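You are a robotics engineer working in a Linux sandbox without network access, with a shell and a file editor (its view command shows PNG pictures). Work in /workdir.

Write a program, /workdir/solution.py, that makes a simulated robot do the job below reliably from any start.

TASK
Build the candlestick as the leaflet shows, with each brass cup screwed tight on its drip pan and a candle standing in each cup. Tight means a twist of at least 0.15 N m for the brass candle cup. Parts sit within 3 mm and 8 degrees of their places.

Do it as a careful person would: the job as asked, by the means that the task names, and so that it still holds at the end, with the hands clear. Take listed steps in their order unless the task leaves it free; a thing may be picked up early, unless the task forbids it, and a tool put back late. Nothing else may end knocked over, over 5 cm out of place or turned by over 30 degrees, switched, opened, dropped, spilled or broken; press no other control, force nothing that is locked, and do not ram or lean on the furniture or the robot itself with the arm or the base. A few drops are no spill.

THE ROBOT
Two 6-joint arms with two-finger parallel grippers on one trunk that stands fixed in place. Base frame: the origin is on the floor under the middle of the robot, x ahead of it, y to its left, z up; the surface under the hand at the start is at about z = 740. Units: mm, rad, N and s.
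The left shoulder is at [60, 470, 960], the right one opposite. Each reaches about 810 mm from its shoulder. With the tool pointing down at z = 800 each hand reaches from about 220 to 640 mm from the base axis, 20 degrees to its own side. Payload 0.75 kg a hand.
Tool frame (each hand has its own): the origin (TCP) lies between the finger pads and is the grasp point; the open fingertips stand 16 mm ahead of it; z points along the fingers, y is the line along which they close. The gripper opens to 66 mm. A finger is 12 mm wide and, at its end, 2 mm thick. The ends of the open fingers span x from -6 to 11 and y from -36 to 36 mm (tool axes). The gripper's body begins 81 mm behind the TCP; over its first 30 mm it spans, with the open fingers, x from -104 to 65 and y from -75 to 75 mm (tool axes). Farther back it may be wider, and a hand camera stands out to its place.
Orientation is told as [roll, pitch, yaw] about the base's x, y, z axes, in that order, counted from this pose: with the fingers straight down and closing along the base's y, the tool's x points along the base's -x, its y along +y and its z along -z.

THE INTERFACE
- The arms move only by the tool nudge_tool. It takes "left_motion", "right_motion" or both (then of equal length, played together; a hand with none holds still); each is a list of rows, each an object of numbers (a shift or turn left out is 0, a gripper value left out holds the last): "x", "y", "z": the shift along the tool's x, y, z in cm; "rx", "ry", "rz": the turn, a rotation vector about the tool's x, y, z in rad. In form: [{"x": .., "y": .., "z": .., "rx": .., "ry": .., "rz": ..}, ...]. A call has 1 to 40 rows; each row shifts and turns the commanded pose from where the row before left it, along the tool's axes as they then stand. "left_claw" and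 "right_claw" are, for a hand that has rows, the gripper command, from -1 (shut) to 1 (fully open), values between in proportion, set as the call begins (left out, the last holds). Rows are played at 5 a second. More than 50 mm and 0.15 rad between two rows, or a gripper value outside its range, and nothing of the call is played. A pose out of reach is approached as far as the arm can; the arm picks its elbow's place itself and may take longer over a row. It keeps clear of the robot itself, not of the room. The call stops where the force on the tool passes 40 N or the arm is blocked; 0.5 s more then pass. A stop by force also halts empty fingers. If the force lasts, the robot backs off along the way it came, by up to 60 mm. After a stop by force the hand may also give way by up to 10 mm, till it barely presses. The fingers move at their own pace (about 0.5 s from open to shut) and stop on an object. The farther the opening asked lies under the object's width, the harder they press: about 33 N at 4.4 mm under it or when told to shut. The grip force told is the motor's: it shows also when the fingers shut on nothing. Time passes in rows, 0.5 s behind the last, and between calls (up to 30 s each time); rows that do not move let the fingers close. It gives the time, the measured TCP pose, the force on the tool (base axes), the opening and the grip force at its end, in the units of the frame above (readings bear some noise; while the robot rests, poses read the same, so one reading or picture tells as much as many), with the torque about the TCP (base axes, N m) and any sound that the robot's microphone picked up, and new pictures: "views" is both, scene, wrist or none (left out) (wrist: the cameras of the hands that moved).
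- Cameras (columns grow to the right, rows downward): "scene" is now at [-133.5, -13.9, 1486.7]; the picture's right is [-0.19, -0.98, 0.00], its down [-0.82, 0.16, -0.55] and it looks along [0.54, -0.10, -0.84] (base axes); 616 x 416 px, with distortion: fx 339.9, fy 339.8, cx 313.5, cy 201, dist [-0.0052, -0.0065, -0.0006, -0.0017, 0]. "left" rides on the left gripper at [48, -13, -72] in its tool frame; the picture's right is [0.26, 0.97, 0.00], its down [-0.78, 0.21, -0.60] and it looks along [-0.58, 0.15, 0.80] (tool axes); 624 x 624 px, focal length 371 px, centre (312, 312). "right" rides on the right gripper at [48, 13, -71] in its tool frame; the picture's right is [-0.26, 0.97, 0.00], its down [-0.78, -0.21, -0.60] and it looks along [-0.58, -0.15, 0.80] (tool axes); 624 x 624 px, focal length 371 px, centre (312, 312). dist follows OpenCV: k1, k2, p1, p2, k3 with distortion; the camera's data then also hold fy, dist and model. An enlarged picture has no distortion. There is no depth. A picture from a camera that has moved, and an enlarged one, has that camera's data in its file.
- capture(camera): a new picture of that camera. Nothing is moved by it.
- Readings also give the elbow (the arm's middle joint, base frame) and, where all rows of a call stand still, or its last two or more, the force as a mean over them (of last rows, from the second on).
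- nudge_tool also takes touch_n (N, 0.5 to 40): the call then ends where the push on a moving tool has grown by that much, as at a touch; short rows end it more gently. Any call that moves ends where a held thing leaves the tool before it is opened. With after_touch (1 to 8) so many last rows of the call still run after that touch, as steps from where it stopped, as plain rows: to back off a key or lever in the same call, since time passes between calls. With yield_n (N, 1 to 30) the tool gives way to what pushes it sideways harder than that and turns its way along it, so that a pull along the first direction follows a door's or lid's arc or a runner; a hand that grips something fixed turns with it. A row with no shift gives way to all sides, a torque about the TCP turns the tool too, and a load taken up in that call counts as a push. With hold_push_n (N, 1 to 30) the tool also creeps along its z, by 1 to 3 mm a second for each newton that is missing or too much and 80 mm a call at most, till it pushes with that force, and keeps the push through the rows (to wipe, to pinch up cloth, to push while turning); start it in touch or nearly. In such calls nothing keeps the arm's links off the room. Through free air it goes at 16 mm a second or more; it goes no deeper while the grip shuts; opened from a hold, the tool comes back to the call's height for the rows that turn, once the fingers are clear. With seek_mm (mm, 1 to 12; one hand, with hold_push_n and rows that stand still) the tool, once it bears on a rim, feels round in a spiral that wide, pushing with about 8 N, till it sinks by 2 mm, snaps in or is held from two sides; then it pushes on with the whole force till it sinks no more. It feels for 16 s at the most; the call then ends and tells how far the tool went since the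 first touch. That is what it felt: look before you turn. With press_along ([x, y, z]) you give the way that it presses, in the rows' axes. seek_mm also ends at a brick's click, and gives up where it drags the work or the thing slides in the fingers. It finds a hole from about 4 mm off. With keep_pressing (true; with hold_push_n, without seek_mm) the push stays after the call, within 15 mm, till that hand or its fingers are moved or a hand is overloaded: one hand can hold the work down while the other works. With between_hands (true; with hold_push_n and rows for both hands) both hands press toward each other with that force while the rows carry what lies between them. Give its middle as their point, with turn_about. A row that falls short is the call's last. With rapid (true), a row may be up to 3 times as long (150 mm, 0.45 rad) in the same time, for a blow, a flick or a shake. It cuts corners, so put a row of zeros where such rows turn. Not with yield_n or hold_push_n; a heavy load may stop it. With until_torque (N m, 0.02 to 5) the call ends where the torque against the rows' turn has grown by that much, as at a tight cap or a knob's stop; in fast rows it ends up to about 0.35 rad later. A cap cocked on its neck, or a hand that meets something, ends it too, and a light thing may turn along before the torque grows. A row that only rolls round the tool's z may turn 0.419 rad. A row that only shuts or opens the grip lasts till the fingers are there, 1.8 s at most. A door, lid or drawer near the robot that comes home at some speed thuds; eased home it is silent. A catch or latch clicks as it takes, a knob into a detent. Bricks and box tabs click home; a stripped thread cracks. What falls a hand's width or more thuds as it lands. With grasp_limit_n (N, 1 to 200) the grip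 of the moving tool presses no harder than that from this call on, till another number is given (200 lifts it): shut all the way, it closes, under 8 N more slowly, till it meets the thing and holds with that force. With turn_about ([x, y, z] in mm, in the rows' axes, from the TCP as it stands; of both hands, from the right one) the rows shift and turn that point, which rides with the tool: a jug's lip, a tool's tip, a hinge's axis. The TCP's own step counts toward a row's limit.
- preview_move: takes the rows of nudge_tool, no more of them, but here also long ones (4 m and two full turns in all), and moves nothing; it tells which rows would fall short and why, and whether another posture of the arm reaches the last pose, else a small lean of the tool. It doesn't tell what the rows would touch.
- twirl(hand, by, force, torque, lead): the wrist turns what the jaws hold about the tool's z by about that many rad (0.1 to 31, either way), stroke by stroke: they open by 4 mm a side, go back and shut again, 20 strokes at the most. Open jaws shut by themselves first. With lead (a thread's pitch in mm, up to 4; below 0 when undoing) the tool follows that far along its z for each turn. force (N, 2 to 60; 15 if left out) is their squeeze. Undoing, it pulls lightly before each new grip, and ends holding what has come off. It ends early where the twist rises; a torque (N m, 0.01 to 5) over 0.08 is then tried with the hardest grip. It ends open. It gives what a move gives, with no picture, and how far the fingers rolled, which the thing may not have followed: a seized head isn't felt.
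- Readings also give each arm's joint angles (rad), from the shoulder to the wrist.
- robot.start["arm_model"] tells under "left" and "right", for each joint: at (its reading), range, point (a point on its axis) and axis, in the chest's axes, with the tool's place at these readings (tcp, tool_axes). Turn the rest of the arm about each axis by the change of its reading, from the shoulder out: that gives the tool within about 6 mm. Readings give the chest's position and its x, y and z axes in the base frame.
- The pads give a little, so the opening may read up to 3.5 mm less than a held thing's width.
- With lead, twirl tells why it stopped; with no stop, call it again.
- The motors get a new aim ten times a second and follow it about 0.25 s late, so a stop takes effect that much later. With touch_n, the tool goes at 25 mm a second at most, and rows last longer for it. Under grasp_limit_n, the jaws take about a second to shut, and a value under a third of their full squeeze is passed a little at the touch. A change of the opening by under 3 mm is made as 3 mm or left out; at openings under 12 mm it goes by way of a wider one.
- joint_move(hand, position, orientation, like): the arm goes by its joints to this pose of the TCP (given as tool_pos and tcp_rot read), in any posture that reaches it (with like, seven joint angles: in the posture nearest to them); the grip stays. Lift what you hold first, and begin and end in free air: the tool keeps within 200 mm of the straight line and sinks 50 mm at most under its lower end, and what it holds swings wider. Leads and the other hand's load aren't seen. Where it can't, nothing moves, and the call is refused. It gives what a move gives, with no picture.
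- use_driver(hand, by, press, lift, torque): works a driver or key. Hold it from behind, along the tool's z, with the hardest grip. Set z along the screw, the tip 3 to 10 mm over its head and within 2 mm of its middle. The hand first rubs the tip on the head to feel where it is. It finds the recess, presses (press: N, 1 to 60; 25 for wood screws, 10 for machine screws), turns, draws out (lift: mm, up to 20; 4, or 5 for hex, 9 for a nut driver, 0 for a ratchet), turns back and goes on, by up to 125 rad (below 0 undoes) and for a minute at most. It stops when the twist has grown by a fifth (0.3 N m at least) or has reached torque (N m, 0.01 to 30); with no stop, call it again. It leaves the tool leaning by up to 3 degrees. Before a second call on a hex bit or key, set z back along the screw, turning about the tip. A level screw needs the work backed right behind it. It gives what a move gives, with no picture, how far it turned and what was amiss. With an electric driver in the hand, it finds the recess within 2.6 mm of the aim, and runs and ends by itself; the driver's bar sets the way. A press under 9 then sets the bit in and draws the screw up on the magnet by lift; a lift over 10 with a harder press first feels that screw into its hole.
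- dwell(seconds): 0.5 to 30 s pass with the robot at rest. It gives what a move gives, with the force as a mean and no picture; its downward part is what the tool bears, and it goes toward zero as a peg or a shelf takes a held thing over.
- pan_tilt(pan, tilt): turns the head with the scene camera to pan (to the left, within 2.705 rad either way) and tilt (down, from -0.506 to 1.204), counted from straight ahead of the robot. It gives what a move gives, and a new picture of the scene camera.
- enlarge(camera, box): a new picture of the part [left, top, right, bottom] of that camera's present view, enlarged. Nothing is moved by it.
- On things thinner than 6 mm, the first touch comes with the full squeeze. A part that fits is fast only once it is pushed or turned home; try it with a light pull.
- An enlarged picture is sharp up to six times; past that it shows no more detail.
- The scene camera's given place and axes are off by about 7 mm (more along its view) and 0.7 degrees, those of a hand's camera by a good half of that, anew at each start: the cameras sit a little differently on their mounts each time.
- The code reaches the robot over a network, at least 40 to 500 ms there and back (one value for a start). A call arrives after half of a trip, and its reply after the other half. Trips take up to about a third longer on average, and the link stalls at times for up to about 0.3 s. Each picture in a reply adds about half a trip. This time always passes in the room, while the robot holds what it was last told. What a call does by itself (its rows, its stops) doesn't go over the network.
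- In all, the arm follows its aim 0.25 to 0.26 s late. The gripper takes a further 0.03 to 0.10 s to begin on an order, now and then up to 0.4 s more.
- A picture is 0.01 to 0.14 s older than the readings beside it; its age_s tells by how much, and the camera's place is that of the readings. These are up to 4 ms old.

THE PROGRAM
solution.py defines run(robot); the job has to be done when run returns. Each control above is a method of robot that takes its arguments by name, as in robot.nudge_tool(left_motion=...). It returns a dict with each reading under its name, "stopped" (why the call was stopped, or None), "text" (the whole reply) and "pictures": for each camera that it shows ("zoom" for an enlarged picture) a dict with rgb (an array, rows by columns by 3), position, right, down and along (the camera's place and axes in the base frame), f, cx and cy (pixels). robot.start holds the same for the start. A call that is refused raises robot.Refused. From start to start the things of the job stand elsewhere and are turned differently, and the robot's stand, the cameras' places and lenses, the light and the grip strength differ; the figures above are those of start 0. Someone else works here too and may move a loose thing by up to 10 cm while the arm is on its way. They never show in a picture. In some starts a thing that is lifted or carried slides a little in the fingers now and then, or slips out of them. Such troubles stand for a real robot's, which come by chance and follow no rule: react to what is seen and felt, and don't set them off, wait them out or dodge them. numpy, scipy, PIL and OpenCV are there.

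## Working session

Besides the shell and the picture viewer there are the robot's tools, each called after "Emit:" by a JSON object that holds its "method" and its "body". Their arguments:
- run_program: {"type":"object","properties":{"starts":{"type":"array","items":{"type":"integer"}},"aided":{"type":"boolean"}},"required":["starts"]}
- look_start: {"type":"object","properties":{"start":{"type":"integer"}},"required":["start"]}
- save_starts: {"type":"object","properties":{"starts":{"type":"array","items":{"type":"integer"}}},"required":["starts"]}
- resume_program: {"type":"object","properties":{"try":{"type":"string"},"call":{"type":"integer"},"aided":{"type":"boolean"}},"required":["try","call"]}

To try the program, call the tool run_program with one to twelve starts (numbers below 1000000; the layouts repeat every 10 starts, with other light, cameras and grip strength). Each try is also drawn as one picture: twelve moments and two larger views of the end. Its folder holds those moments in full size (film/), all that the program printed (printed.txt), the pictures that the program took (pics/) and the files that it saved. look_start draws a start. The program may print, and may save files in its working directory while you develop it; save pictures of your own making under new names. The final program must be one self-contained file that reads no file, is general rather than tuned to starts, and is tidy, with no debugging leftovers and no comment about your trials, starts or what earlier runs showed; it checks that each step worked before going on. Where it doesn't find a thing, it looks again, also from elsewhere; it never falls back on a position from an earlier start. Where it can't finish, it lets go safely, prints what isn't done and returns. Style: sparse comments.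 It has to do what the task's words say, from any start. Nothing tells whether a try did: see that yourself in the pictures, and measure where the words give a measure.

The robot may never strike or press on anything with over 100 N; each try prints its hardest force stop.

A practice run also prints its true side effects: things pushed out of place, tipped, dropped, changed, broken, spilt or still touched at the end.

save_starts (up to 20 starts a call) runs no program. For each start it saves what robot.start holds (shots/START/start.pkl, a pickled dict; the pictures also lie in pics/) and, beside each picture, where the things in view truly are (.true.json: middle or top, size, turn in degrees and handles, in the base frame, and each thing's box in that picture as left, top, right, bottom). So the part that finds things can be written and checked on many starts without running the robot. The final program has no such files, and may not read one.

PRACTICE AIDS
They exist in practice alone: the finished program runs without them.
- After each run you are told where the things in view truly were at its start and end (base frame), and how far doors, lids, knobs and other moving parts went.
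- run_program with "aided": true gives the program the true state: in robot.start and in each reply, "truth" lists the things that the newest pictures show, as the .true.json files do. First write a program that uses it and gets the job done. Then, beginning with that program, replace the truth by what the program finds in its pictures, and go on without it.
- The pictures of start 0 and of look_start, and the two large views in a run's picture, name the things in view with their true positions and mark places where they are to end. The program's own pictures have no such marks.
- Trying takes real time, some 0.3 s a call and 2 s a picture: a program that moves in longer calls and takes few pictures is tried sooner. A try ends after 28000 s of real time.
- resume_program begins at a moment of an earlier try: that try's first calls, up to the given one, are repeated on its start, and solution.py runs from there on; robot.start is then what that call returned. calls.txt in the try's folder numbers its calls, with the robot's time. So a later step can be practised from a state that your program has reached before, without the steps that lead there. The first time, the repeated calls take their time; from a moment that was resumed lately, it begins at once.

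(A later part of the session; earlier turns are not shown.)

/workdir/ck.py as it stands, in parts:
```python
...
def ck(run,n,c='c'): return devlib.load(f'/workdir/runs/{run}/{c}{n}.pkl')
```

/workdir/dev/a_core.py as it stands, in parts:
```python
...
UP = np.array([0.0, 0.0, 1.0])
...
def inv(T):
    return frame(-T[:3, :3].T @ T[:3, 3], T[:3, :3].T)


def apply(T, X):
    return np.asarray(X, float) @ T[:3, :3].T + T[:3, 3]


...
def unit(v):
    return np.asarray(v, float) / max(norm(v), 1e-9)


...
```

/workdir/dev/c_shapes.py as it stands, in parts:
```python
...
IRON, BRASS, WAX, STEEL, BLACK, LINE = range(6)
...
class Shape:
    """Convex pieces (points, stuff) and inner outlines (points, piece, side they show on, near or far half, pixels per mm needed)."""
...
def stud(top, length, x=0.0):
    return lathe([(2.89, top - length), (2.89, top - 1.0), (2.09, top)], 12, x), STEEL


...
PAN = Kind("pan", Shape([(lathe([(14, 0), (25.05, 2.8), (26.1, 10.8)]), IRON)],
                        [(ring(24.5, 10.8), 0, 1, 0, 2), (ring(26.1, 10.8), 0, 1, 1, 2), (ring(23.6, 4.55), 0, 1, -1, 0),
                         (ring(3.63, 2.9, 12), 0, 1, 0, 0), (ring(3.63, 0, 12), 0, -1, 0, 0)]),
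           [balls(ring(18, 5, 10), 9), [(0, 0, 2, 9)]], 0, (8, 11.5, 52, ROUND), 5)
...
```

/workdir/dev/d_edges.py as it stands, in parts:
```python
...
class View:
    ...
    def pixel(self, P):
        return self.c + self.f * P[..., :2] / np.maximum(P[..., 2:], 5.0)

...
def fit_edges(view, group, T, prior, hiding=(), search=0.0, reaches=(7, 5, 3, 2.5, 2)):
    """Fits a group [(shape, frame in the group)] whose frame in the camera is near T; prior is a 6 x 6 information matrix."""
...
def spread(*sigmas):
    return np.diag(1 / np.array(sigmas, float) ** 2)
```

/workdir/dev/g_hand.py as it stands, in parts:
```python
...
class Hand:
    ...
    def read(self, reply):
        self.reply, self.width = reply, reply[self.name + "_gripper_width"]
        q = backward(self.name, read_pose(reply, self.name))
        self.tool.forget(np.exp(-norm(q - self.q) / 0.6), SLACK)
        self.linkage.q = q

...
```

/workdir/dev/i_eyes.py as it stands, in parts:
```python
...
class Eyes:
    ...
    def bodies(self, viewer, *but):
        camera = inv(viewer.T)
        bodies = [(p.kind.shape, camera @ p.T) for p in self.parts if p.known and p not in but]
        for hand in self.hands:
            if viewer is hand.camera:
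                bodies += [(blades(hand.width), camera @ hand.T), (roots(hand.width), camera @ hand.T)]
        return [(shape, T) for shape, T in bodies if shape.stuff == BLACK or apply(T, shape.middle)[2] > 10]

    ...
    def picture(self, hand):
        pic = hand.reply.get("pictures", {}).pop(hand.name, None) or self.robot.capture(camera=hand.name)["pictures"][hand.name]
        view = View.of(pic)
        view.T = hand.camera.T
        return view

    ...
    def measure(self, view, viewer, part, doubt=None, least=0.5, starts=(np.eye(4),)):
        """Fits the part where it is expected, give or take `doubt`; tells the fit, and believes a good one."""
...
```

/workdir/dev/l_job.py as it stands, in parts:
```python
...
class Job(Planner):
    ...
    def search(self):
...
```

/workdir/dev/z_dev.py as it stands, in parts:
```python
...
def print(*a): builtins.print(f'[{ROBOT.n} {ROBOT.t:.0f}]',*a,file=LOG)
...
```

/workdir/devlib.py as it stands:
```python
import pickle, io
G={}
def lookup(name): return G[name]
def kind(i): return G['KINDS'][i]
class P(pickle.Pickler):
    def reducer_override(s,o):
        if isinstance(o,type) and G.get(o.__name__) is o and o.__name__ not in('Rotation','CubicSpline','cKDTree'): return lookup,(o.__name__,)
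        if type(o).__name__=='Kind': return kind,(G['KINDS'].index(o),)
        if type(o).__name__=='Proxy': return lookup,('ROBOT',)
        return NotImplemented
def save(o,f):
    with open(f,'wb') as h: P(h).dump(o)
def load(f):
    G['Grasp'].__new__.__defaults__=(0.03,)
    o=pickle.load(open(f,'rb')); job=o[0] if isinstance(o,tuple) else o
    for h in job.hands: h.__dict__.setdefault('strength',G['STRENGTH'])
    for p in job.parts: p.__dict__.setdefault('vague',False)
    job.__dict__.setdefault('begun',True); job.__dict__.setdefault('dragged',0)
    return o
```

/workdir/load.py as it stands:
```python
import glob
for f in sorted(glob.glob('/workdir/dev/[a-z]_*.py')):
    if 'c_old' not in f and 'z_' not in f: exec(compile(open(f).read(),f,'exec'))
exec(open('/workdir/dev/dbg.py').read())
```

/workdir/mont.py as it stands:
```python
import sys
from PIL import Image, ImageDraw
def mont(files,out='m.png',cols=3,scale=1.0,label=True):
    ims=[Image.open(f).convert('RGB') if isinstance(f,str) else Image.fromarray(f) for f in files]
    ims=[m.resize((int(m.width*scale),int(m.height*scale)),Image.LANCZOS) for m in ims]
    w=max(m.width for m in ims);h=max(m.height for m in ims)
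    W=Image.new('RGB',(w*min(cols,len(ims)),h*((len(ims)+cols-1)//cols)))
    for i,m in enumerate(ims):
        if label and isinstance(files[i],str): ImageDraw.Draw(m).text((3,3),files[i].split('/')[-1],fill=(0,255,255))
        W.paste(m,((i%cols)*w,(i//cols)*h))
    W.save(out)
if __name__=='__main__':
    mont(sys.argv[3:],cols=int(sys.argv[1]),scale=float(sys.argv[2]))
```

View /workdir/m.png

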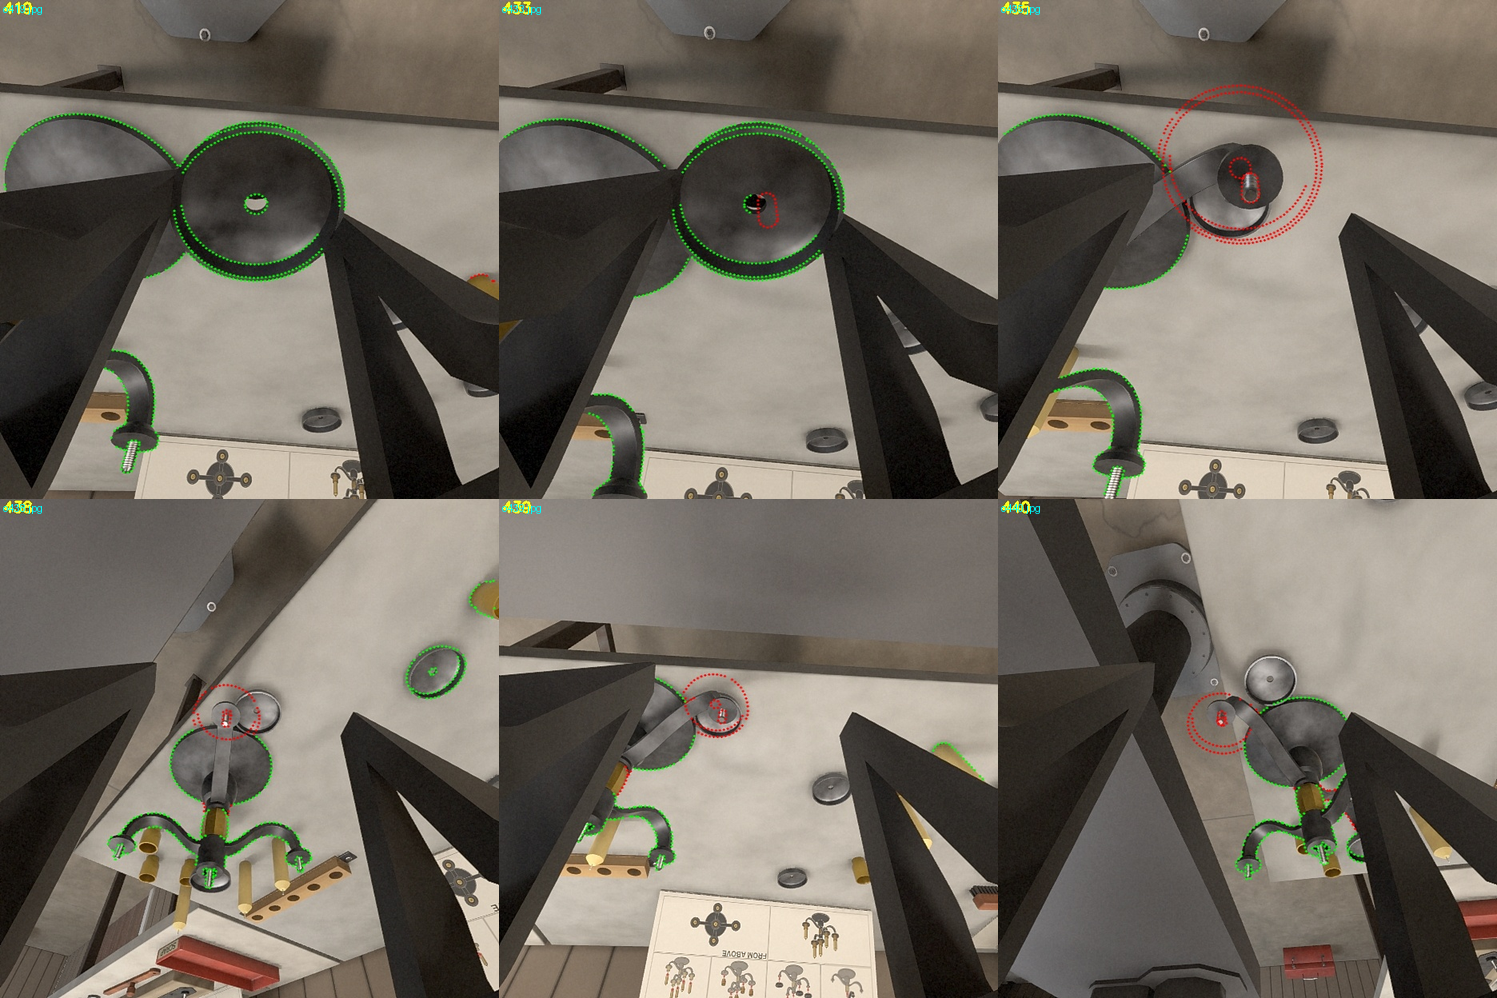

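```bash
cd /workdir; awk -F'[][ ]' '$2>=425 && $2<=452' runs/037_start33/log.txt | cut -c1-240 | head -40; cat dev/c_shapes.py | sed -n 40,134p
```

```text
[426 810]   look l pan0.91/211 d[ 0.3 -0.1  0.9] r[-0.1 -0.1  0.2] e[-4.7  1.6  1.9]t1 lon0.69/37 d[-0.  -0.2  0.3] r[-0.2  0.2 -0. ] e[-4.8  2.4  0.8]y-0
[428 813]   offset [ 0.4 -1.  27.2]
[428 813]   look l pan0.85/198 d[0.1 0.  0.2] r[-0.  -0.1  0.1] e[-3.5  2.1  2.1] lon1.00!/16 d[-0.3 -0.  -0.2] r[-0.1  0.1  0. ] e[-4.8  2.4  0.8]y-0 sho0.00! foo0.95 cup0.83!
[428 813]   offset [ 0.7 -1.2 27.4]
[437 824]   sink True 1.3,-0.4,12.6 -1.1,2.2,1.4 -0.6,0.6,2.6 -0.6,-0.1,2.8 0.3,-1.6,2.2 0.2,-1.8,0.2 0.2,2.1,-0.2 -0.1,1.3,0.4 -0.1,-2.0,3.3 0.6,-0.4,-2.6 Fz 0.8
[438 826]   sink True 0.7,-0.4,5.4 0.1,0.4,0.5 Fz 2.5
[438 826]   offset [0.3 0.2 7.3]
[441 829]   sink False 0.2,0.4,9.3 0.2,0.1,7.9 0.4,-0.1,8.1 1.0,-1.3,8.0 Fz 9.8
[442 829]   look l pan0.86/200 d[0.  0.  0.1] r[ 0. -0.  0.] e[-3.8  2.3  3. ]t1 lon0.90 foo0.94
[442 829]   offset [ 0.5 -1.3  7.5]
[442 829]   offset [ 0.5 -1.3  7.5]
[443 831]   grip 65 -> 65.0 0.0
[444 833]   look l pan0.28!/72 d[-0.1 -0.1  0.2] r[0.6 0.6 0. ] e[-6.9  2.7 -8.4]t45 lon0.63 foo0.95
[445 834] Trying again: the pan does not sit in its place.
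[445 834] STEP cpu 52 wall 1718 rss 233
[445 834] RECOVER left None
[445 834] INSPECT pan [ 267.  -100.3  816.2]
[445 834] PEER [ 267.1 -100.3  821.6] (0.0,)
[447 844]   look r pan0.18!/17 d[-0.3 -0.1 -0.3] r[ 0.   0.1 -0. ] e[-6.9  2.7 -8.4]t45 lon0.69! sho0.95 foo0.90 cup0.65 spa0.77 can0.89 cup0.83
[447 844] PEER [ 267.1 -100.3  821.6] (0.9,)
[448 847]   look r pan0.70/90 d[2.  3.2 4.7] r[23.2  3.6 -3.2] e[-4.8  5.3 -5.6]t45 sho0.93 lon0.23! foo0.90 spa0.92! cup0.76 bal0.00! cup0.85
[448 847] PICK left pan rest 0 [269.2 -97.7 824.4] open 62 tilt 9 q [-1.2 -0.4  0.5 -0.1  1.3 -2.7]
[450 857]   look l pan0.24!/64 d[ 0.2 -0.1 -0. ] r[-0. -0. -0.] e[-4.8  5.3 -5.6]t45 sho0.97 lon0.40! foo0.76 spa0.00! bal0.00!
[450 857]   adopt: unknown ['pan']
[450 857] Trying again: the pan is not where it was.
[450 857] STEP cpu 54 wall 1764 rss 233
[450 857] RECOVER left None
        self.loops = [(a, b) + tuple(p[1:]) for (a, b), p in zip(spans[len(pieces):], loops)]
        self.middle = (self.V.min(0) + self.V.max(0)) / 2
        self.radius = float(np.linalg.norm(self.V - self.middle, axis=1).max())
        self.stuff, self.roughness = pieces[0][1], roughness


class Kind:
    """A kind of part: its shape, spheres that cover it, its turn symmetry (0: round) and where the fingers take it.

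    grip is (height on the axis, how far ahead of the TCP that point lies, width, turns of the closing line in degrees).
    """

    def __init__(self, name, shape, spheres, symmetry, grip, count=1, side=None, mass=0.03):
        self.name, self.shape, self.spheres, self.symmetry = name, shape, np.vstack(spheres), symmetry
        self.grip, self.count, self.side, self.mass = grip, count, side, mass
        self.height = float(shape.V[:, 2].max())


def stud(top, length, x=0.0):
    return lathe([(2.89, top - length), (2.89, top - 1.0), (2.09, top)], 12, x), STEEL


def arm_kind(name, low, high, reach, seat, top, path, grip):
    """The origin is under the hub; the path is the middle line of one strap."""
    pieces = [(lathe([(10.5, 0), (12.9, 2.36), (12.9, high - low - 1.6), (11.3, high - low)], 24), IRON)]
    path = np.array(path) - [0, low]
    k = np.r_[0, np.cumsum(np.linalg.norm(np.diff(path, axis=0), axis=1) ** 0.5)]
    line = CubicSpline(k, path, bc_type="natural")(np.linspace(0, k[-1], 13))
    along = np.gradient(line, axis=0, edge_order=2)
    across = along[:, ::-1] * [-1, 1] / np.linalg.norm(along, axis=1)[:, None]
    seat, top = seat - low, top - low
    spheres = [column(13.5, 7, high - low - 7)]
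    for s in (1, -1):
        cuts = [[[s * q[0], y, q[1]] for q in (p + 2.24 * n, p - 2.24 * n) for y in (-7.8, 7.8)] for p, n in zip(line, across)]
        pieces += [(np.array(a + b), IRON) for a, b in zip(cuts, cuts[1:])]
        pieces += [(lathe([(7.8, seat - 7.1), (11.9, seat - 3.1), (11.9, seat)], 24, s * reach), IRON), stud(top, top - seat, s * reach)]
        spheres += [balls(np.c_[s * line[1:, 0], np.zeros(12), line[1:, 1]], 8.5),
                    [(s * reach, 0, seat - 5, 12), (s * reach, 0, top - 5, 5)]]
    kind = Kind(name, Shape(pieces, [(square(10.84, high - low), 0, 1, 0, 0)]), spheres, 2, grip, side=8.0, mass=0.29)
    kind.reach, kind.seat, kind.hub, kind.stud = reach, seat, high - low, top - seat
    return kind


ROUND = range(0, 360, 15)
POST_TOP, POST_SQUARE, POST_BASE, POST_SIDE = 157.4, 138.0, 22.0, 9.63
FOOT = Kind("foot", Shape([(lathe([(63.2, 0), (62.7, 6.9), (45, 14.0), (25, 19.9), (12, POST_BASE)], 48), IRON),
                           (np.vstack([square(POST_SIDE, POST_BASE), square(POST_SIDE, POST_SQUARE), square(5.62, 143.1)]), IRON),
                           stud(POST_TOP, 14.3)]),
            [balls(ring(50, -2, 20), 14.5), balls(ring(28, -2, 8), 22), [(0, 0, 0, 24)], column(7, 26, 151)],
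            4, (70, 0, 9.6, range(0, 360, 90)))
BALL = Kind("ball", Shape([(lathe(zip((12, 16.3, 17.95, 19.6, 20.4, 20.8, 20.4, 19.6, 17.95, 16.3, 12),
                                       (0, 2.6, 6, 10, 15, 20, 25, 30, 34, 37.4, 40))), IRON)], [(square(10.8, 40), 0, 1, 0, 0)]),
            [[(0, 0, 20, 22)]], 4, (20, 10, 41, ROUND), side=20.6, mass=0.29)
SPACER = Kind("spacer", Shape([(lathe(zip((11, 12.5, 13.1, 13.3, 13.5, 13.3, 13.1, 12.5, 11), np.linspace(0, 34, 9)), 8), BRASS)],
                              [(square(10.85, 34), 0, 1, 0, 0)]),
              [column(14, 8, 26)], 4, (18, 6, 25, np.arange(22.5, 360, 45)), side=12.4, mass=0.11)
LONG = arm_kind("long arm", 30.04, 46.6, 117.9, 44.55, 57.4, [(10, 38.6), (25, 36), (45, 21.6), (65, 7.5), (85, 2.7), (105.3, 9),
                                                              (114.7, 22), (118, 39)], (8.5, 9, 25.8, (0, 180)))
SHORT = arm_kind("short arm", 22.04, 54.6, 81.9, 34.7, 47.2, [(10, 30.9), (20, 28.2), (34, 15), (47, 5.1), (60, 1.9), (75.7, 9),
                                                              (80.4, 19), (82.2, 30)], (24, 8, 25.8, ROUND))
PAN = Kind("pan", Shape([(lathe([(14, 0), (25.05, 2.8), (26.1, 10.8)]), IRON)],
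                        [(ring(24.5, 10.8), 0, 1, 0, 2), (ring(26.1, 10.8), 0, 1, 1, 2), (ring(23.6, 4.55), 0, 1, -1, 0),
                         (ring(3.63, 2.9, 12), 0, 1, 0, 0), (ring(3.63, 0, 12), 0, -1, 0, 0)]),
           [balls(ring(18, 5, 10), 9), [(0, 0, 2, 9)]], 0, (8, 11.5, 52, ROUND), 5)
CUP = Kind("cup", Shape([(lathe([(10.3, 0), (10.3, 6.9)], 24), BRASS), (lathe([(10.3, 6.9), (13.1, 11.9), (13.3, 34.4)], 24), BRASS)],
                        [(ring(12, 34.4, 24), 1, 1, 0, 0), (ring(13.3, 34.4, 24), 1, 1, 1, 2)]),
           [column(14, 9, 26)], 0, (24, 6.5, 26.5, ROUND), 5, side=13.3)
CANDLE = Kind("candle", Shape([(lathe([(9, 0), (10.4, 4), (10.4, 71.9), (4.1, 78.9)], 24), WAX)], [(ring(10.4, 71.9, 24), 0, 1, 1, 0)]),
              [column(11, 8, 72), [(0, 0, 82, 4)]], 0, (58, 2, 20.8, ROUND), 5, side=10.4)
RACK = Kind("rack", Shape([(grid(np.clip((x - 24, x + 24), -114.5, 114.5), (-17.8, 17.8), (0, 20)), WAX) for x in range(-96, 97, 48)]
                          + [(grid((s * 114.5, s * 136.5), (-12, 12), (0, 3)), IRON) for s in (1, -1)],
                          [(ring(11.2, 20, 16, 48 * (k - 2)), k, 1, 0, 0) for k in range(5)], roughness=1.2),
            [balls(grid(np.linspace(-108.5, 108.5, 21), (-11.8, 11.8), (5, 14)), 6), balls(grid(np.linspace(-108.5, 108.5, 15), [0], [14]), 6),
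             balls(grid((-131, -120, 120, 131), (-6, 6), [-1]), 7)], 2, None)
LEAFLET = Kind("leaflet", Shape([(grid((0, 2), (-210, 210), (1, 297)) @ rot_y(np.pi / 6).T, STEEL)], roughness=2.0),
               [balls(grid([27], range(-200, 201, 25), range(10, 290, 25)) @ rot_y(np.pi / 6).T, 30)], 1, None)
KINDS = (FOOT, BALL, LONG, SPACER, SHORT, PAN, CUP, CANDLE, RACK, LEAFLET)


def section(z, back, front, inner, outer):
    return [[x, y, z] for x in (back, front) for y in (inner, outer)]


def jaws(width, *sections):
    return Shape([(np.array(sum(piece, [])) * [1, s, 1] + [0, s * width / 2, 0], BLACK) for s in (1, -1) for piece in sections])


def blades(width):
    return jaws(width, (section(16, -5, 5, -0.05, 1.5), [[-23.7, 4.9, -38], [14.8, 4.9, -38], [16.3, 23.5, -38], [-23.7, 23.5, -38]]))


def roots(width):
    return jaws(width, (section(-36, -23, 15, 4.5, 24), section(-40, -24.5, 18, 4.5, 27), section(-47, -26.5, 21, 4.5, 30),
                        section(-54, -29, 21, 5, 31), section(-60, -31, 17, 5, 32)),
                (section(-60, -31, 17, 5, 32), section(-78, -31, 15, 5, 32)))
```

```bash
cd /workdir; python3 mont.py 3 0.8 runs/037_start33/o426.jpg runs/037_start33/o428.jpg runs/037_start33/o442.jpg runs/037_start33/o444.jpg runs/037_start33/o448.jpg runs/037_start33/o450.jpg
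```

```text
(no output)
```

View /workdir/m.png

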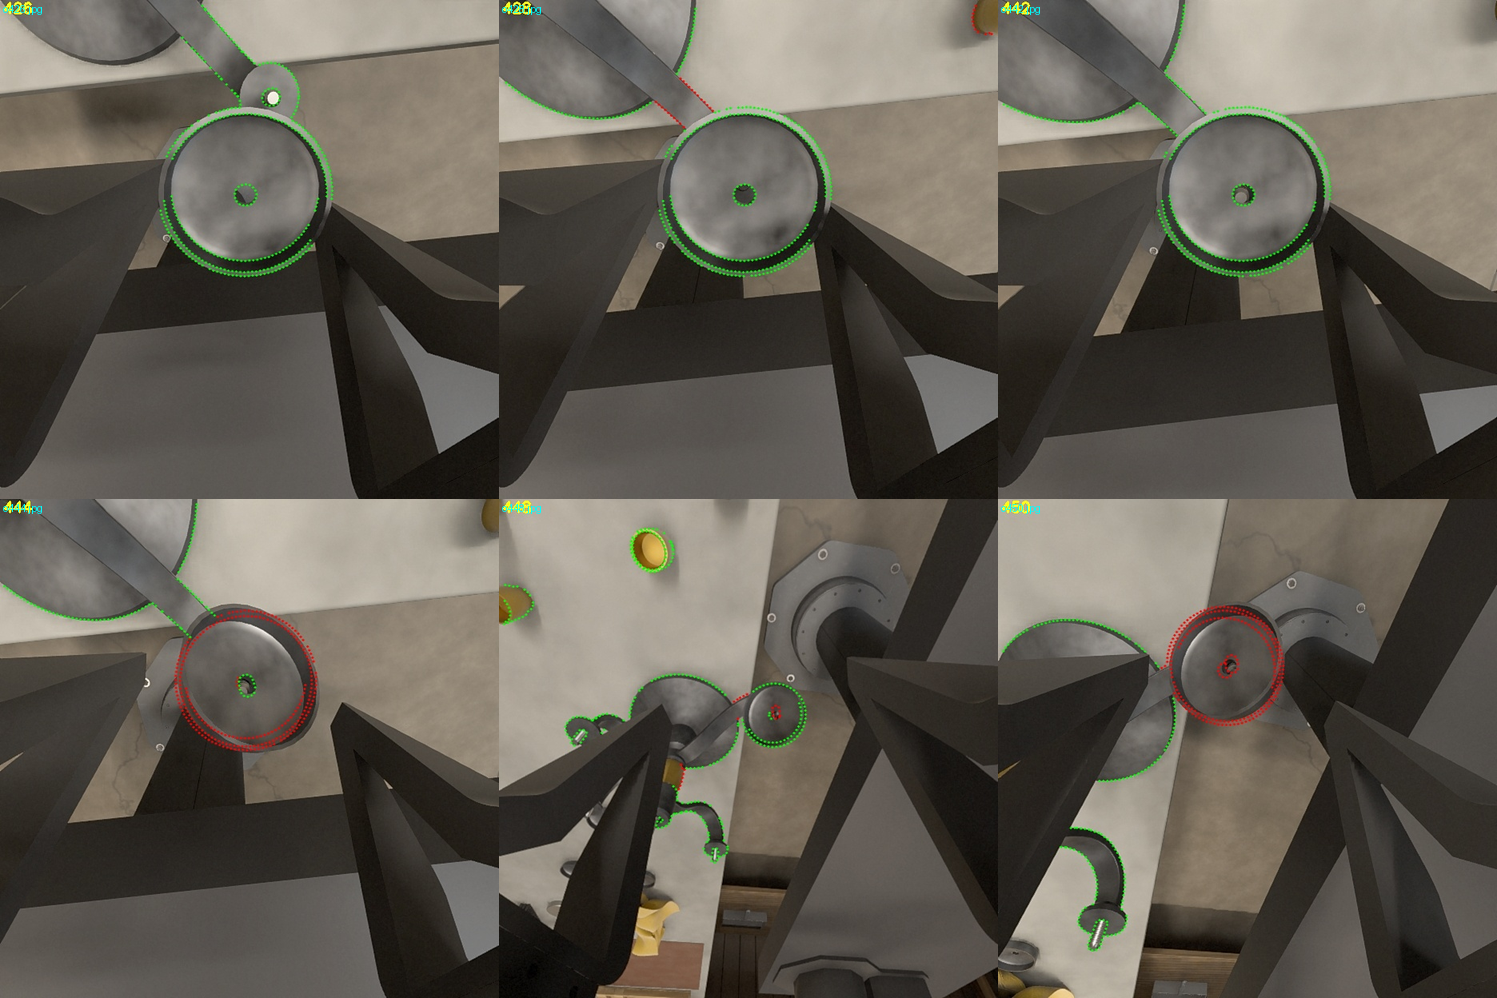

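```bash
cd /workdir; cat > pf.py <<'E'
import re,glob,sys
rows=[]
for f in sorted(glob.glob('runs/0[23][0-9]_start*/log.txt')):
    if int(f[5:8])<27: continue
    L=open(f,errors='ignore').read().split('\n')
    for i,l in enumerate(L):
        if 'FIT pan' in l:
            j=i+1
            while j<len(L) and 'STEP' not in L[j]: j+=1
            blk=L[i:j]
            z=float(re.findall(r'[-\d.]+',l.split('FIT pan')[1])[2])
            g=[k for k,x in enumerate(blk) if ' grip ' in x]
            if not g: continue
            pre=blk[:g[0]]
            sinks=[x for x in pre if ' sink ' in x]
            offs=[x for x in pre if 'offset' in x]
            looks=[x for x in pre if ' look ' in x]
            ok=any('seated' in x for x in blk) and not any('Trying' in x for x in blk)
            car='lon' if z<830 else 'sho' if z<875 else 'foo'
            m=re.search(car+r'([\d.]+!?)',looks[-1])
            o=[float(v) for v in re.findall(r'[-\d.]+',offs[-1].split('offset')[1])]
            rows.append((car,ok,f[5:16],looks[-1].split()[0][1:],len(sinks)//3,sinks[-1].split()[3],float(sinks[-1].split()[-1]),o,m and m.group(1)))
import pickle; pickle.dump(rows,open('pf.pkl','wb'))
import numpy as np
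for car in('lon','sho','foo'):
    R=[r for r in rows if r[0]==car]
    print(car,len(R),'retries',sum(r[4]>1 for r in R),'fails',sum(not r[1] for r in R))
    z=np.array([r[7][2] for r in R if r[1]]); print(' z pct',np.percentile(z,[0,10,50,90,97,100]).round(1),'sinkFalse',sum(r[5]=='False' for r in R if r[1]),'Fz',np.percentile([r[6] for r in R if r[1]],[0,10,50,90,100]))
    for r in R:
        if not r[1] or r[7][2]>1.5 or r[4]>1 or (car=='lon' and r[5]=='False'): print('  ',r)
E
python3 pf.py
```

```text
Traceback (most recent call last):
  File "/workdir/pf.py", line 21, in <module>
    o=[float(v) for v in re.findall(r'[-\d.]+',offs[-1].split('offset')[1])]
                                               ~~~~^^^^
IndexError: list index out of range
```

```bash
cd /workdir; sed -i 's/            car=.lon. if z<830/            if not offs or not sinks: continue\n&/' pf.py; python3 pf.py
```

```text
lon 38 retries 0 fails 2
 z pct [-3.  -2.4 -1.6 -0.8  2.8  5.5] sinkFalse 3 Fz [-0.5   2.4   4.1   5.25  5.8 ]
   ('lon', True, '035_start35', '482', 1, 'False', 3.4, [1.3, -0.5, 3.0], '0.67!')
   ('lon', False, '037_start33', '442', 1, 'False', 9.8, [0.5, -1.3, 7.5], '0.90')
   ('lon', True, '037_start43', '405', 1, 'False', 1.7, [1.0, -0.1, 5.5], '0.00!')
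   ('lon', True, '037_start50', '370', 1, 'False', 3.1, [0.4, 1.4, -0.9], '0.65!')
   ('lon', False, '037_start55', '433', 1, 'False', 19.2, [2.4, -0.6, 0.3], '0.06!')
sho 36 retries 0 fails 0
 z pct [-2.1 -1.7 -1.2 -0.6 -0.1  0.1] sinkFalse 1 Fz [0.5  2.2  4.65 7.4  8.5 ]
foo 17 retries 0 fails 0
 z pct [-0.3 -0.   0.7  1.2  1.3  1.3] sinkFalse 16 Fz [ 3.7  8.1 12.6 16.3 16.7]
```

```bash
cd /workdir; cat ck.py; cat dev/d_edges.py | sed -n 95,243p
```

```text
exec(open('/workdir/load.py').read())
import devlib
devlib.G=globals(); ROBOT=None
np.set_printoptions(suppress=True,linewidth=200,precision=2)
def ck(run,n,c='c'): return devlib.load(f'/workdir/runs/{run}/{c}{n}.pkl')
            if polygons[i][5] < 0 and polygons[i][6]:
                corners = np.round(np.clip(polygons[i][2], -9000, 9000) * 8).astype(np.int32)
                cv2.fillConvexPoly(self.label, corners, i, cv2.LINE_8, 3)
        rows = []
        for i, (k, index, uv, stuff, _, host, ok) in enumerate(polygons):
            if k >= count or not ok:
                continue
            side = np.roll(uv, -1, 0) - uv
            size = np.maximum(np.hypot(*side.T), 1e-6)
            arc = np.r_[0, np.cumsum(size)]
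            s = np.arange(step / 2, min(arc[-1], 4000), step)
            j = np.searchsorted(arc, s) - 1
            if i in halves:
                s, j = s[halves[i][j]], j[halves[i][j]]
            mix = (s - arc[j]) / size[j]
            rows.append(np.c_[uv[j] + side[j] * mix[:, None], side[j, 1] / size[j], -side[j, 0] / size[j],
                              index[j], np.roll(index, -1)[j], mix, np.full((len(s), 4), (k, stuff, i, host))])
        rows = np.vstack(rows) if rows else np.zeros((0, 11))
        rows = rows[view.inside(rows[:, :2], margin + 3)]
        stuffs = np.array([p[3] for p in polygons] + [-1])
        owners = np.array([p[0] for p in polygons] + [-1])

        def label_at(offset):
            at = np.round(rows[:, :2] + offset * rows[:, 2:4]).astype(int)
            return self.label[at[:, 1], at[:, 0]]

        inner, outer, rim = label_at(-1.5), label_at(margin), label_at(0.9)
        body, stuff, piece, host = rows[:, 7:].T.astype(int)
        shown = (owners[inner] == body) & (stuffs[inner] == stuff) & (label_at(0) >= 0)
        behind = np.array([p[4] for p in polygons] + [1e9])
        dark = np.isin(stuffs, (IRON, BLACK))
        clear = lambda j: (j < 0) | ((behind[j] > behind[piece]) & (stuffs[j] != stuff) & ~(dark[j] & dark[piece]))
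        keep = np.where(host < 0, shown & clear(outer) & (clear(rim) | (rim == piece)), (inner == host) & (outer == host))
        if bodies[0][0].stuff == IRON and len(rows):
            light, yellow = view.sample(rows[:, :2] - 2 * rows[:, 2:4]).T
            keep &= yellow < 0.55 * (light + 10)
        rows = rows[keep]
        self.owner = owners
        self.uv, self.normal = rows[:, :2], rows[:, 2:4]
        self.a, self.b, self.mix = rows[:, 4].astype(int), rows[:, 5].astype(int), rows[:, 6:7]
        self.body, self.stuff = rows[:, 7].astype(int), rows[:, 8].astype(int)
        self.X = np.zeros((len(rows), 3))
        for k in range(count):
            m = self.body == k
            V = bodies[k][0].V
            self.X[m] = V[self.a[m]] * (1 - self.mix[m]) + V[self.b[m]] * self.mix[m]


def edge_strength(inner, outer, stuff):
    """How well the step from the inner to the outer colour suits an edge of that stuff."""
    level = 0.5 * (inner[..., 0] + outer[..., 0]) + 25
    light = (outer[..., 0] - inner[..., 0]) / level
    yellow = (inner[..., 1] - outer[..., 1]) / level
    stuff = stuff.reshape((-1,) + (1,) * (light.ndim - 1))
    dark = np.hypot(np.maximum(light, -0.35 * light), 0.8 * np.minimum(yellow, 0))
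    gold = np.hypot(np.maximum(yellow, 0), 0.35 * light)
    return np.where((stuff == BRASS) | (stuff == WAX), gold,
                    np.where((stuff == LINE) | (stuff == STEEL), np.hypot(light, 0.7 * yellow), dark))


def best_shift(view, line, reach):
    """The shift of the whole outline, in pixels, that puts it on edges, and how well it does."""
    pick = np.unique(np.linspace(0, len(line.uv) - 1, 140).astype(int))
    stride = max(1.5, reach / 20)
    grid = np.arange(-reach, reach + 0.1, stride)
    shifts = np.stack(np.meshgrid(grid, grid), -1).reshape(-1, 2)
    shifts = shifts[np.hypot(*shifts.T) <= reach]
    at = line.uv[pick, None] + shifts
    off = line.normal[pick, None] * max(1.5, 0.8 * stride)
    strength = edge_strength(view.sample(at - off), view.sample(at + off), line.stuff[pick])
    score = (strength / (strength + 0.15) * view.inside(at)).mean(0) * (1 - 0.12 * (shifts ** 2).sum(1) / reach ** 2)
    return shifts[np.argmax(score)], float(score.max())


def find_edges(view, line, reach):
    """For each outline point: how far along its normal the edge lies, and a weight."""
    steps = np.arange(-int(reach) - 2, int(reach) + 3)
    at = line.uv[:, None] + line.normal[:, None] * steps[:, None]
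    side = line.normal[:, None, ::-1] * [-1.3, 1.3]
    strip = (view.sample(at - side) + view.sample(at) + view.sample(at + side)) / 3
    strength = edge_strength(strip[:, :-2], strip[:, 2:], line.stuff)
    slope = np.linalg.norm((strip[:, 2:] - strip[:, :-2]) * np.float32([1, 0.7]), axis=2)
    peak = (slope[:, 1:-1] >= slope[:, :-2]) & (slope[:, 1:-1] >= slope[:, 2:])
    merit = strength[:, 1:-1] / (strength[:, 1:-1] + 0.25) * peak * np.exp(-0.5 * (steps[2:-2] / (0.7 * reach)) ** 2)
    j = merit.argmax(1) + 1
    i = np.arange(len(j))
    before, here, after = slope[i, j - 1], slope[i, j], slope[i, j + 1]
    offset = steps[j + 1] + np.clip(0.5 * (before - after) / np.minimum(before - 2 * here + after, -1e-6), -0.5, 0.5)
    weight = np.clip((strength[i, j] - 0.035) / 0.12, 0, 1) * peak[i, j - 1]
    return offset, weight


def edge_rows(view, line, frames):
    """Change of each point's normal offset with a small move (shift, turn) of its body in its own axes."""
    J = np.zeros((len(line.uv), 6))
    for k, T in enumerate(frames):
        m = line.body == k
        P = apply(T, line.X[m])
        n = line.normal[m]
        g = view.f / P[:, 2:] * np.c_[n, -(n * P[:, :2]).sum(1) / P[:, 2]] @ T[:3, :3]
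        J[m] = np.c_[g, np.cross(line.X[m], g)]
    return J


class Fit:
    """Frame T of a rigid group in the camera; H and v say what the edges alone tell about a small move from it."""

    def __init__(self, T, H, v, count, points):
        self.T, self.H, self.v, self.count, self.points = T, H, v, count, points
        self.share, self.believed = count / max(points, 1), False


def fit_edges(view, group, T, prior, hiding=(), search=0.0, reaches=(7, 5, 3, 2.5, 2)):
    """Fits a group [(shape, frame in the group)] whose frame in the camera is near T; prior is a 6 x 6 information matrix."""
    start = T

    def outline(T):
        return Outline(view, [(s, T @ F) for s, F in group] + list(hiding), len(group), step)

    size = max(norm(apply(F, s.middle)) * 0.3 + s.radius for s, F in group) * view.f / max(T[2, 3], 40)
    step = float(np.clip(size / 18, 2.5, 7))
    grain = float(np.clip(0.35 * view.f / norm(T[:3, 3]), 1, 1.7)) if group[0][0].stuff != BLACK else 1.0
    for index, reach in enumerate(((None,) if search else ()) + tuple(reaches)):
        line = outline(T)
        if len(line.uv) < 10:
            return Fit(start, np.zeros((6, 6)), np.zeros(6), 0, 0)
        for k, (_, F) in enumerate(group):
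            line.X[line.body == k] = apply(F, line.X[line.body == k])
        line.body[:] = 0
        J = edge_rows(view, line, [T])
        if reach is None:
            offset = line.normal @ best_shift(view, line, search)[0]
            weight, reach = np.ones(len(offset)), 1e3
        else:
            reach *= grain
            offset, weight = find_edges(view, line, reach)
        moved, move = untwist(inv(start) @ T), np.zeros(6)
        noise = max(0.6, 0.3 * min(reach, 6)) * np.sqrt(max(1.0, len(offset) / 40))
        for scale in (1.0, 0.5, 0.35, 0.35):
            w = weight / (1 + ((offset - J @ move) / (scale * reach)) ** 2) ** 2 / noise ** 2
            H, v = (J.T * w) @ J, (J.T * w) @ offset
            move = np.linalg.solve(H + prior, v - prior @ moved)
        T = T @ twist(move)
    good = (np.abs(offset - J @ move) < grain) & (weight > 0.3)
    return Fit(T, H, v - H @ move, int(good.sum()), len(good))


def spread(*sigmas):
    return np.diag(1 / np.array(sigmas, float) ** 2)
```

```bash
cd /workdir; cat > sp.py <<'E'
exec(open('ck.py').read())
import pickle,os
rows=pickle.load(open('pf.pkl','rb'))
STUD=Shape([stud(12.7,9.5)])
tiles=[]
for r in rows:
    if r[0]=='foo': continue
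    f=f'runs/{r[2]}/k{r[3]}.pkl'
    if not os.path.exists(f): print('no',f); continue
    try: job,hand,sought=ck(r[2],r[3],'k')
    except Exception as e: print('err',r[2],e); continue
    view=job.picture(hand); part=hand.held
    fit=job.measure(view,hand.camera,part)
    T=fit.T
    hid=[(PAN.shape,T)]+[b for b in job.bodies(hand.camera) if b[0].stuff==BLACK]
    g=fit_edges(view,[(STUD,np.eye(4))],T,spread(0.7,0.7,1.5,0.03,0.03,0.003),hid,0,(5,3,2))
    eye=unit(inv(T)[:3,3])
    print(r[0],r[1],r[2],r[3],'z',r[7][2],'obl %.0f'%np.degrees(np.arccos(eye[2])),'%.2f/%d'%(g.share,g.points), end=' | ' if len(tiles)%2==0 else '\n')
    c=view.pixel(apply(T,UP*6)).astype(int)
    t=cv2.resize(view.rgb[c[1]-40:c[1]+40,c[0]-40:c[0]+40],(160,160),interpolation=cv2.INTER_CUBIC).copy()
    cv2.putText(t,'%.2f/%d'%(g.share,g.points),(2,14),0,.5,(0,255,0) if r[1] else (255,0,0),1); tiles.append(t)
while len(tiles)%10: tiles.append(tiles[0]*0)
cv2.imwrite('m.png',np.vstack([np.hstack(tiles[i:i+10]) for i in range(0,len(tiles),10)])[...,::-1])
E
python3 sp.py
```

```text
no runs/035_start30/k379.pkl
no runs/035_start30/k406.pkl
no runs/035_start30/k436.pkl
no runs/035_start30/k464.pkl
no runs/035_start31/k507.pkl
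no runs/035_start31/k550.pkl
no runs/035_start31/k590.pkl
no runs/035_start31/k639.pkl
no runs/035_start32/k429.pkl
no runs/035_start32/k457.pkl
no runs/035_start32/k484.pkl
no runs/035_start32/k511.pkl
no runs/035_start34/k440.pkl
no runs/035_start34/k462.pkl
no runs/035_start34/k492.pkl
no runs/035_start34/k514.pkl
no runs/035_start35/k482.pkl
no runs/035_start35/k512.pkl
no runs/035_start35/k533.pkl
no runs/035_start35/k557.pkl
no runs/035_start36/k376.pkl
no runs/035_start36/k409.pkl
no runs/035_start36/k436.pkl
no runs/035_start36/k460.pkl
no runs/035_start39/k358.pkl
no runs/035_start39/k391.pkl
no runs/035_start39/k417.pkl
no runs/035_start39/k446.pkl
no runs/037_start33/k442.pkl
no runs/037_start43/k405.pkl
no runs/037_start43/k438.pkl
no runs/037_start43/k463.pkl
no runs/037_start43/k492.pkl
no runs/037_start50/k370.pkl
no runs/037_start50/k396.pkl
no runs/037_start50/k423.pkl
no runs/037_start50/k449.pkl
no runs/037_start51/k417.pkl
no runs/037_start51/k443.pkl
no runs/037_start51/k473.pkl
no runs/037_start51/k530.pkl
no runs/037_start52/k447.pkl
no runs/037_start52/k476.pkl
no runs/037_start52/k506.pkl
no runs/037_start52/k562.pkl
no runs/037_start53/k410.pkl
no runs/037_start53/k438.pkl
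no runs/037_start53/k470.pkl
no runs/037_start53/k497.pkl
no runs/037_start54/k434.pkl
no runs/037_start54/k458.pkl
no runs/037_start54/k483.pkl
no runs/037_start54/k537.pkl
no runs/037_start55/k407.pkl
no runs/037_start55/k433.pkl
no runs/037_start55/k467.pkl
no runs/037_start55/k489.pkl
no runs/037_start55/k515.pkl
no runs/037_start56/k384.pkl
no runs/037_start56/k410.pkl
no runs/037_start56/k431.pkl
no runs/037_start56/k454.pkl
no runs/037_start57/k419.pkl
no runs/037_start57/k449.pkl
no runs/037_start57/k479.pkl
no runs/037_start57/k503.pkl
no runs/037_start58/k442.pkl
no runs/037_start58/k473.pkl
no runs/037_start58/k501.pkl
no runs/037_start58/k531.pkl
no runs/037_start59/k374.pkl
no runs/037_start59/k399.pkl
no runs/037_start59/k429.pkl
no runs/037_start59/k478.pklTraceback (most recent call last):
  File "/workdir/sp.py", line 23, in <module>
    cv2.imwrite('m.png',np.vstack([np.hstack(tiles[i:i+10]) for i in range(0,len(tiles),10)])[...,::-1])
                        ~~~~~~~~~^^^^^^^^^^^^^^^^^^^^^^^^^^^^^^^^^^^^^^^^^^^^^^^^^^^^^^^^^^^^
    return _nx.concatenate(arrs, 0, dtype=dtype, casting=casting)
           ~~~~~~~~~~~~~~~^^^^^^^^^^^^^^^^^^^^^^^^^^^^^^^^^^^^^^^
ValueError: need at least one array to concatenate
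```

View /workdir/m.png

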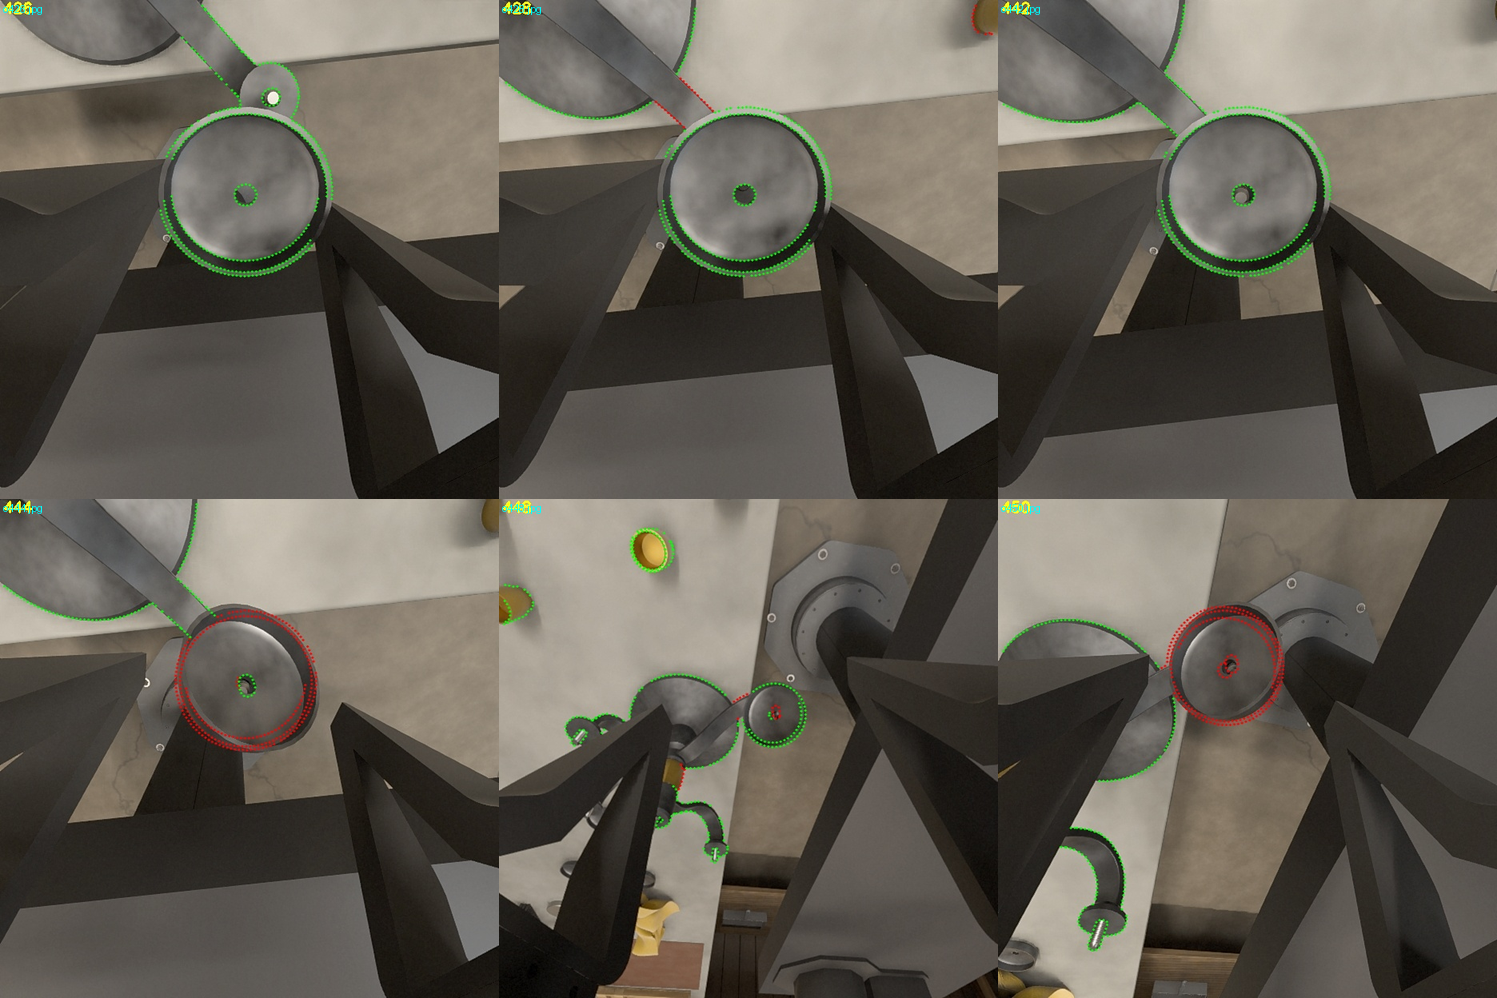

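```bash
cd /workdir; ls runs/037_start55/pics | sed -n 60,66p; cat runs/037_start55/pics/$(ls runs/037_start55/pics | grep 'left.json' | sed -n 30p) | tr -d ' \n' | cut -c1-400; echo; sed -n 431,435p runs/037_start55/calls.txt | cut -c1-200; sed -n 1,60p dev/d_edges.py; sed -n '/^class Grasps/,/^def rate/p' dev/h_plan.py
```

```text
093_left.png
100_left.json
100_left.png
101_left.json
101_left.png
109_left.json
109_left.png
{"position":[627.7,442.6,907.4],"right":[0.9208,-0.3894,0.0215],"down":[-0.3145,-0.7088,0.6315],"along":[-0.2307,-0.5883,-0.7751],"f":371.1,"cx":312.0,"cy":312.0,"age_s":0.047}

431 842.2 s nudge_tool
432 843.5 s nudge_tool
433 843.7 s capture
434 845.2 s nudge_tool
435 846.7 s nudge_tool

# ---------------------------------------------------------------- pictures and edge fitting

class View:
    """A picture as brightness and yellowness, with the lens and the camera's frame."""

    def __init__(self, rgb, f, cx, cy, T):
        self.rgb, self.f, self.c, self.T = rgb, f, np.array([cx, cy]), T
        self.h, self.w = rgb.shape[:2]
        self._layers = None

    @classmethod
    def of(cls, pic):
        T = frame(pic["position"], np.stack([pic["right"], pic["down"], pic["along"]], 1))
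        T[:3, :3] = Rotation.from_matrix(T[:3, :3]).as_matrix()
        return cls(np.ascontiguousarray(pic["rgb"][..., :3]), pic["f"], pic["cx"] - 0.5, pic["cy"] - 0.5, T)

    @classmethod
    def stitched(cls, pics, f):
        tiles = [cls.of(pic) for pic in pics]
        low = np.min([-v.c / v.f for v in tiles], 0)
        size = ((np.max([([v.w, v.h] - v.c) / v.f for v in tiles], 0) - low) * f).astype(int)
        rgb = np.zeros((size[1], size[0], 3), np.uint8)
        for v in tiles:
            M = np.c_[np.eye(2) * f / v.f, -f * (low + v.c / v.f)]
            cv2.warpAffine(v.rgb, M, tuple(size), rgb, cv2.INTER_LINEAR, cv2.BORDER_TRANSPARENT)
        return cls(rgb, f, *(-low * f), tiles[0].T)

    @property
    def layers(self):
        if self._layers is None:
            c = cv2.GaussianBlur(self.rgb.astype(np.float32), (0, 0), 0.7)
            self._layers = cv2.transform(c, np.float32([[0.33, 0.42, 0.25], [0.6, 0.4, -1.0]]))
        return self._layers

    def pixel(self, P):
        return self.c + self.f * P[..., :2] / np.maximum(P[..., 2:], 5.0)

    def project(self, X):
        return self.pixel(apply(inv(self.T), X))

    def ray(self, uv):
        d = (np.asarray(uv, float) - self.c) / self.f
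        return np.concatenate([d, np.ones(d.shape[:-1] + (1,))], -1) @ self.T[:3, :3].T

    def on_plane(self, uv, z):
        d = self.ray(uv)
        return self.T[:3, 3] + d * (z - self.T[2, 3]) / d[..., 2:]

    def inside(self, uv, rim=3):
        return (uv[..., 0] > rim) & (uv[..., 0] < self.w - 1 - rim) & (uv[..., 1] > rim) & (uv[..., 1] < self.h - 1 - rim)

    def silhouette(self, bodies, scale=1.0, corner=(0, 0), size=None):
        mask = np.zeros(size or (round(self.h * scale), round(self.w * scale)), np.uint8)
        for shape, T in bodies:
            P = apply(T, shape.V)
            uv = np.round(np.clip((self.pixel(P) + 0.5) * scale - 0.5 - corner, -9000, 9000) * 8).astype(np.int32)
            for a, b, stuff in shape.pieces:
                if P[a:b, 2].min() > 5 or stuff == BLACK:
                    cv2.fillConvexPoly(mask, cv2.convexHull(uv[a:b]), 1, cv2.LINE_8, 3)
class Grasps:
    """Tool frames in the part's own frame; grasps of one family differ only by a turn that leaves the part the same."""

    def __init__(self, kind, spins, leans, heights, ahead, width, margin, roll=0.0):
        self.width, self.opening, self.mass = width, min(width + margin, 66), kind.mass
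        table = grid(spins, sorted({s * lean for lean in leans for s in (1, -1)}), heights)
        R = turns(2, np.radians(table[:, 0])) @ turns(1, np.radians(table[:, 1])) @ DOWNWARD @ rot_z(roll)
        G = frames(UP * table[:, 2:] - ahead * R[..., 2], R)
        clear = box_gap(G, BODY, kind.spheres) > 5
        self.G, self.table = G[clear], table[clear]

    def __getitem__(self, i):
        return Grasp(self.G[i], self.table[i, 2], self.width, self.opening, self.mass)

    @lru_cache(None)
    def families(self, symmetry):
        keys = np.c_[self.table[:, 0] % (360 / symmetry) if symmetry else 0 * self.table[:, 0], self.table[:, 1:]]
        return np.unique(keys, axis=0, return_inverse=True)[1].ravel()


@lru_cache(None)
def grasp_sets(kind, rest):
    """The usual grasps, then those for far or cramped places."""
    height, ahead, width, spins = kind.grip
    if kind is FOOT:
        return [Grasps(kind, spins, (20, 28, 36, 44, 50), (60, 75, 90), ahead, width, 26)]
    if rest == UPRIGHT:
        fine = np.arange(0, 360, 7.5) if len(spins) > 8 else np.add.outer(spins, (-7, 0, 7)).ravel()
        heights = (height, height + {CANDLE: 8, CUP: 4, SPACER: 5}.get(kind, 0))
        return [Grasps(kind, spins, (0, 10, 20, 28, 36, 44, 50, 56), [height], ahead, width, 17),
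                Grasps(kind, fine, (0, 6, 12, 18, 24, 29) + tuple(range(33, 61, 3)), set(heights), ahead, width, 10)]
    if rest == UPSIDE_DOWN:
        return [Grasps(kind, spins, (124, 130, 136), [kind.height / 2], ahead, width, 17)]
    spins, ahead = spins if kind.symmetry == 2 else ROUND, max(ahead, 21.3 - kind.side)
    sets = [Grasps(kind, spins, (44, 50, 56, 62, 75, 90, 105, 120), [height], ahead, width, 17),
            Grasps(kind, spins, range(48, 140, 6), (0.7 * height, height, 1.17 * height), ahead, width, 9)]
    if kind in (CUP, SPACER):
        sets.append(Grasps(kind, range(0, 360, 6), [90], [kind.height / 2], ahead, kind.height, 12, np.pi / 2))
    return sets


def rate(hand, G, grasp, spheres, hover, between=NOTHING, wanted=True, lenience=0.0, lifting=True):
```

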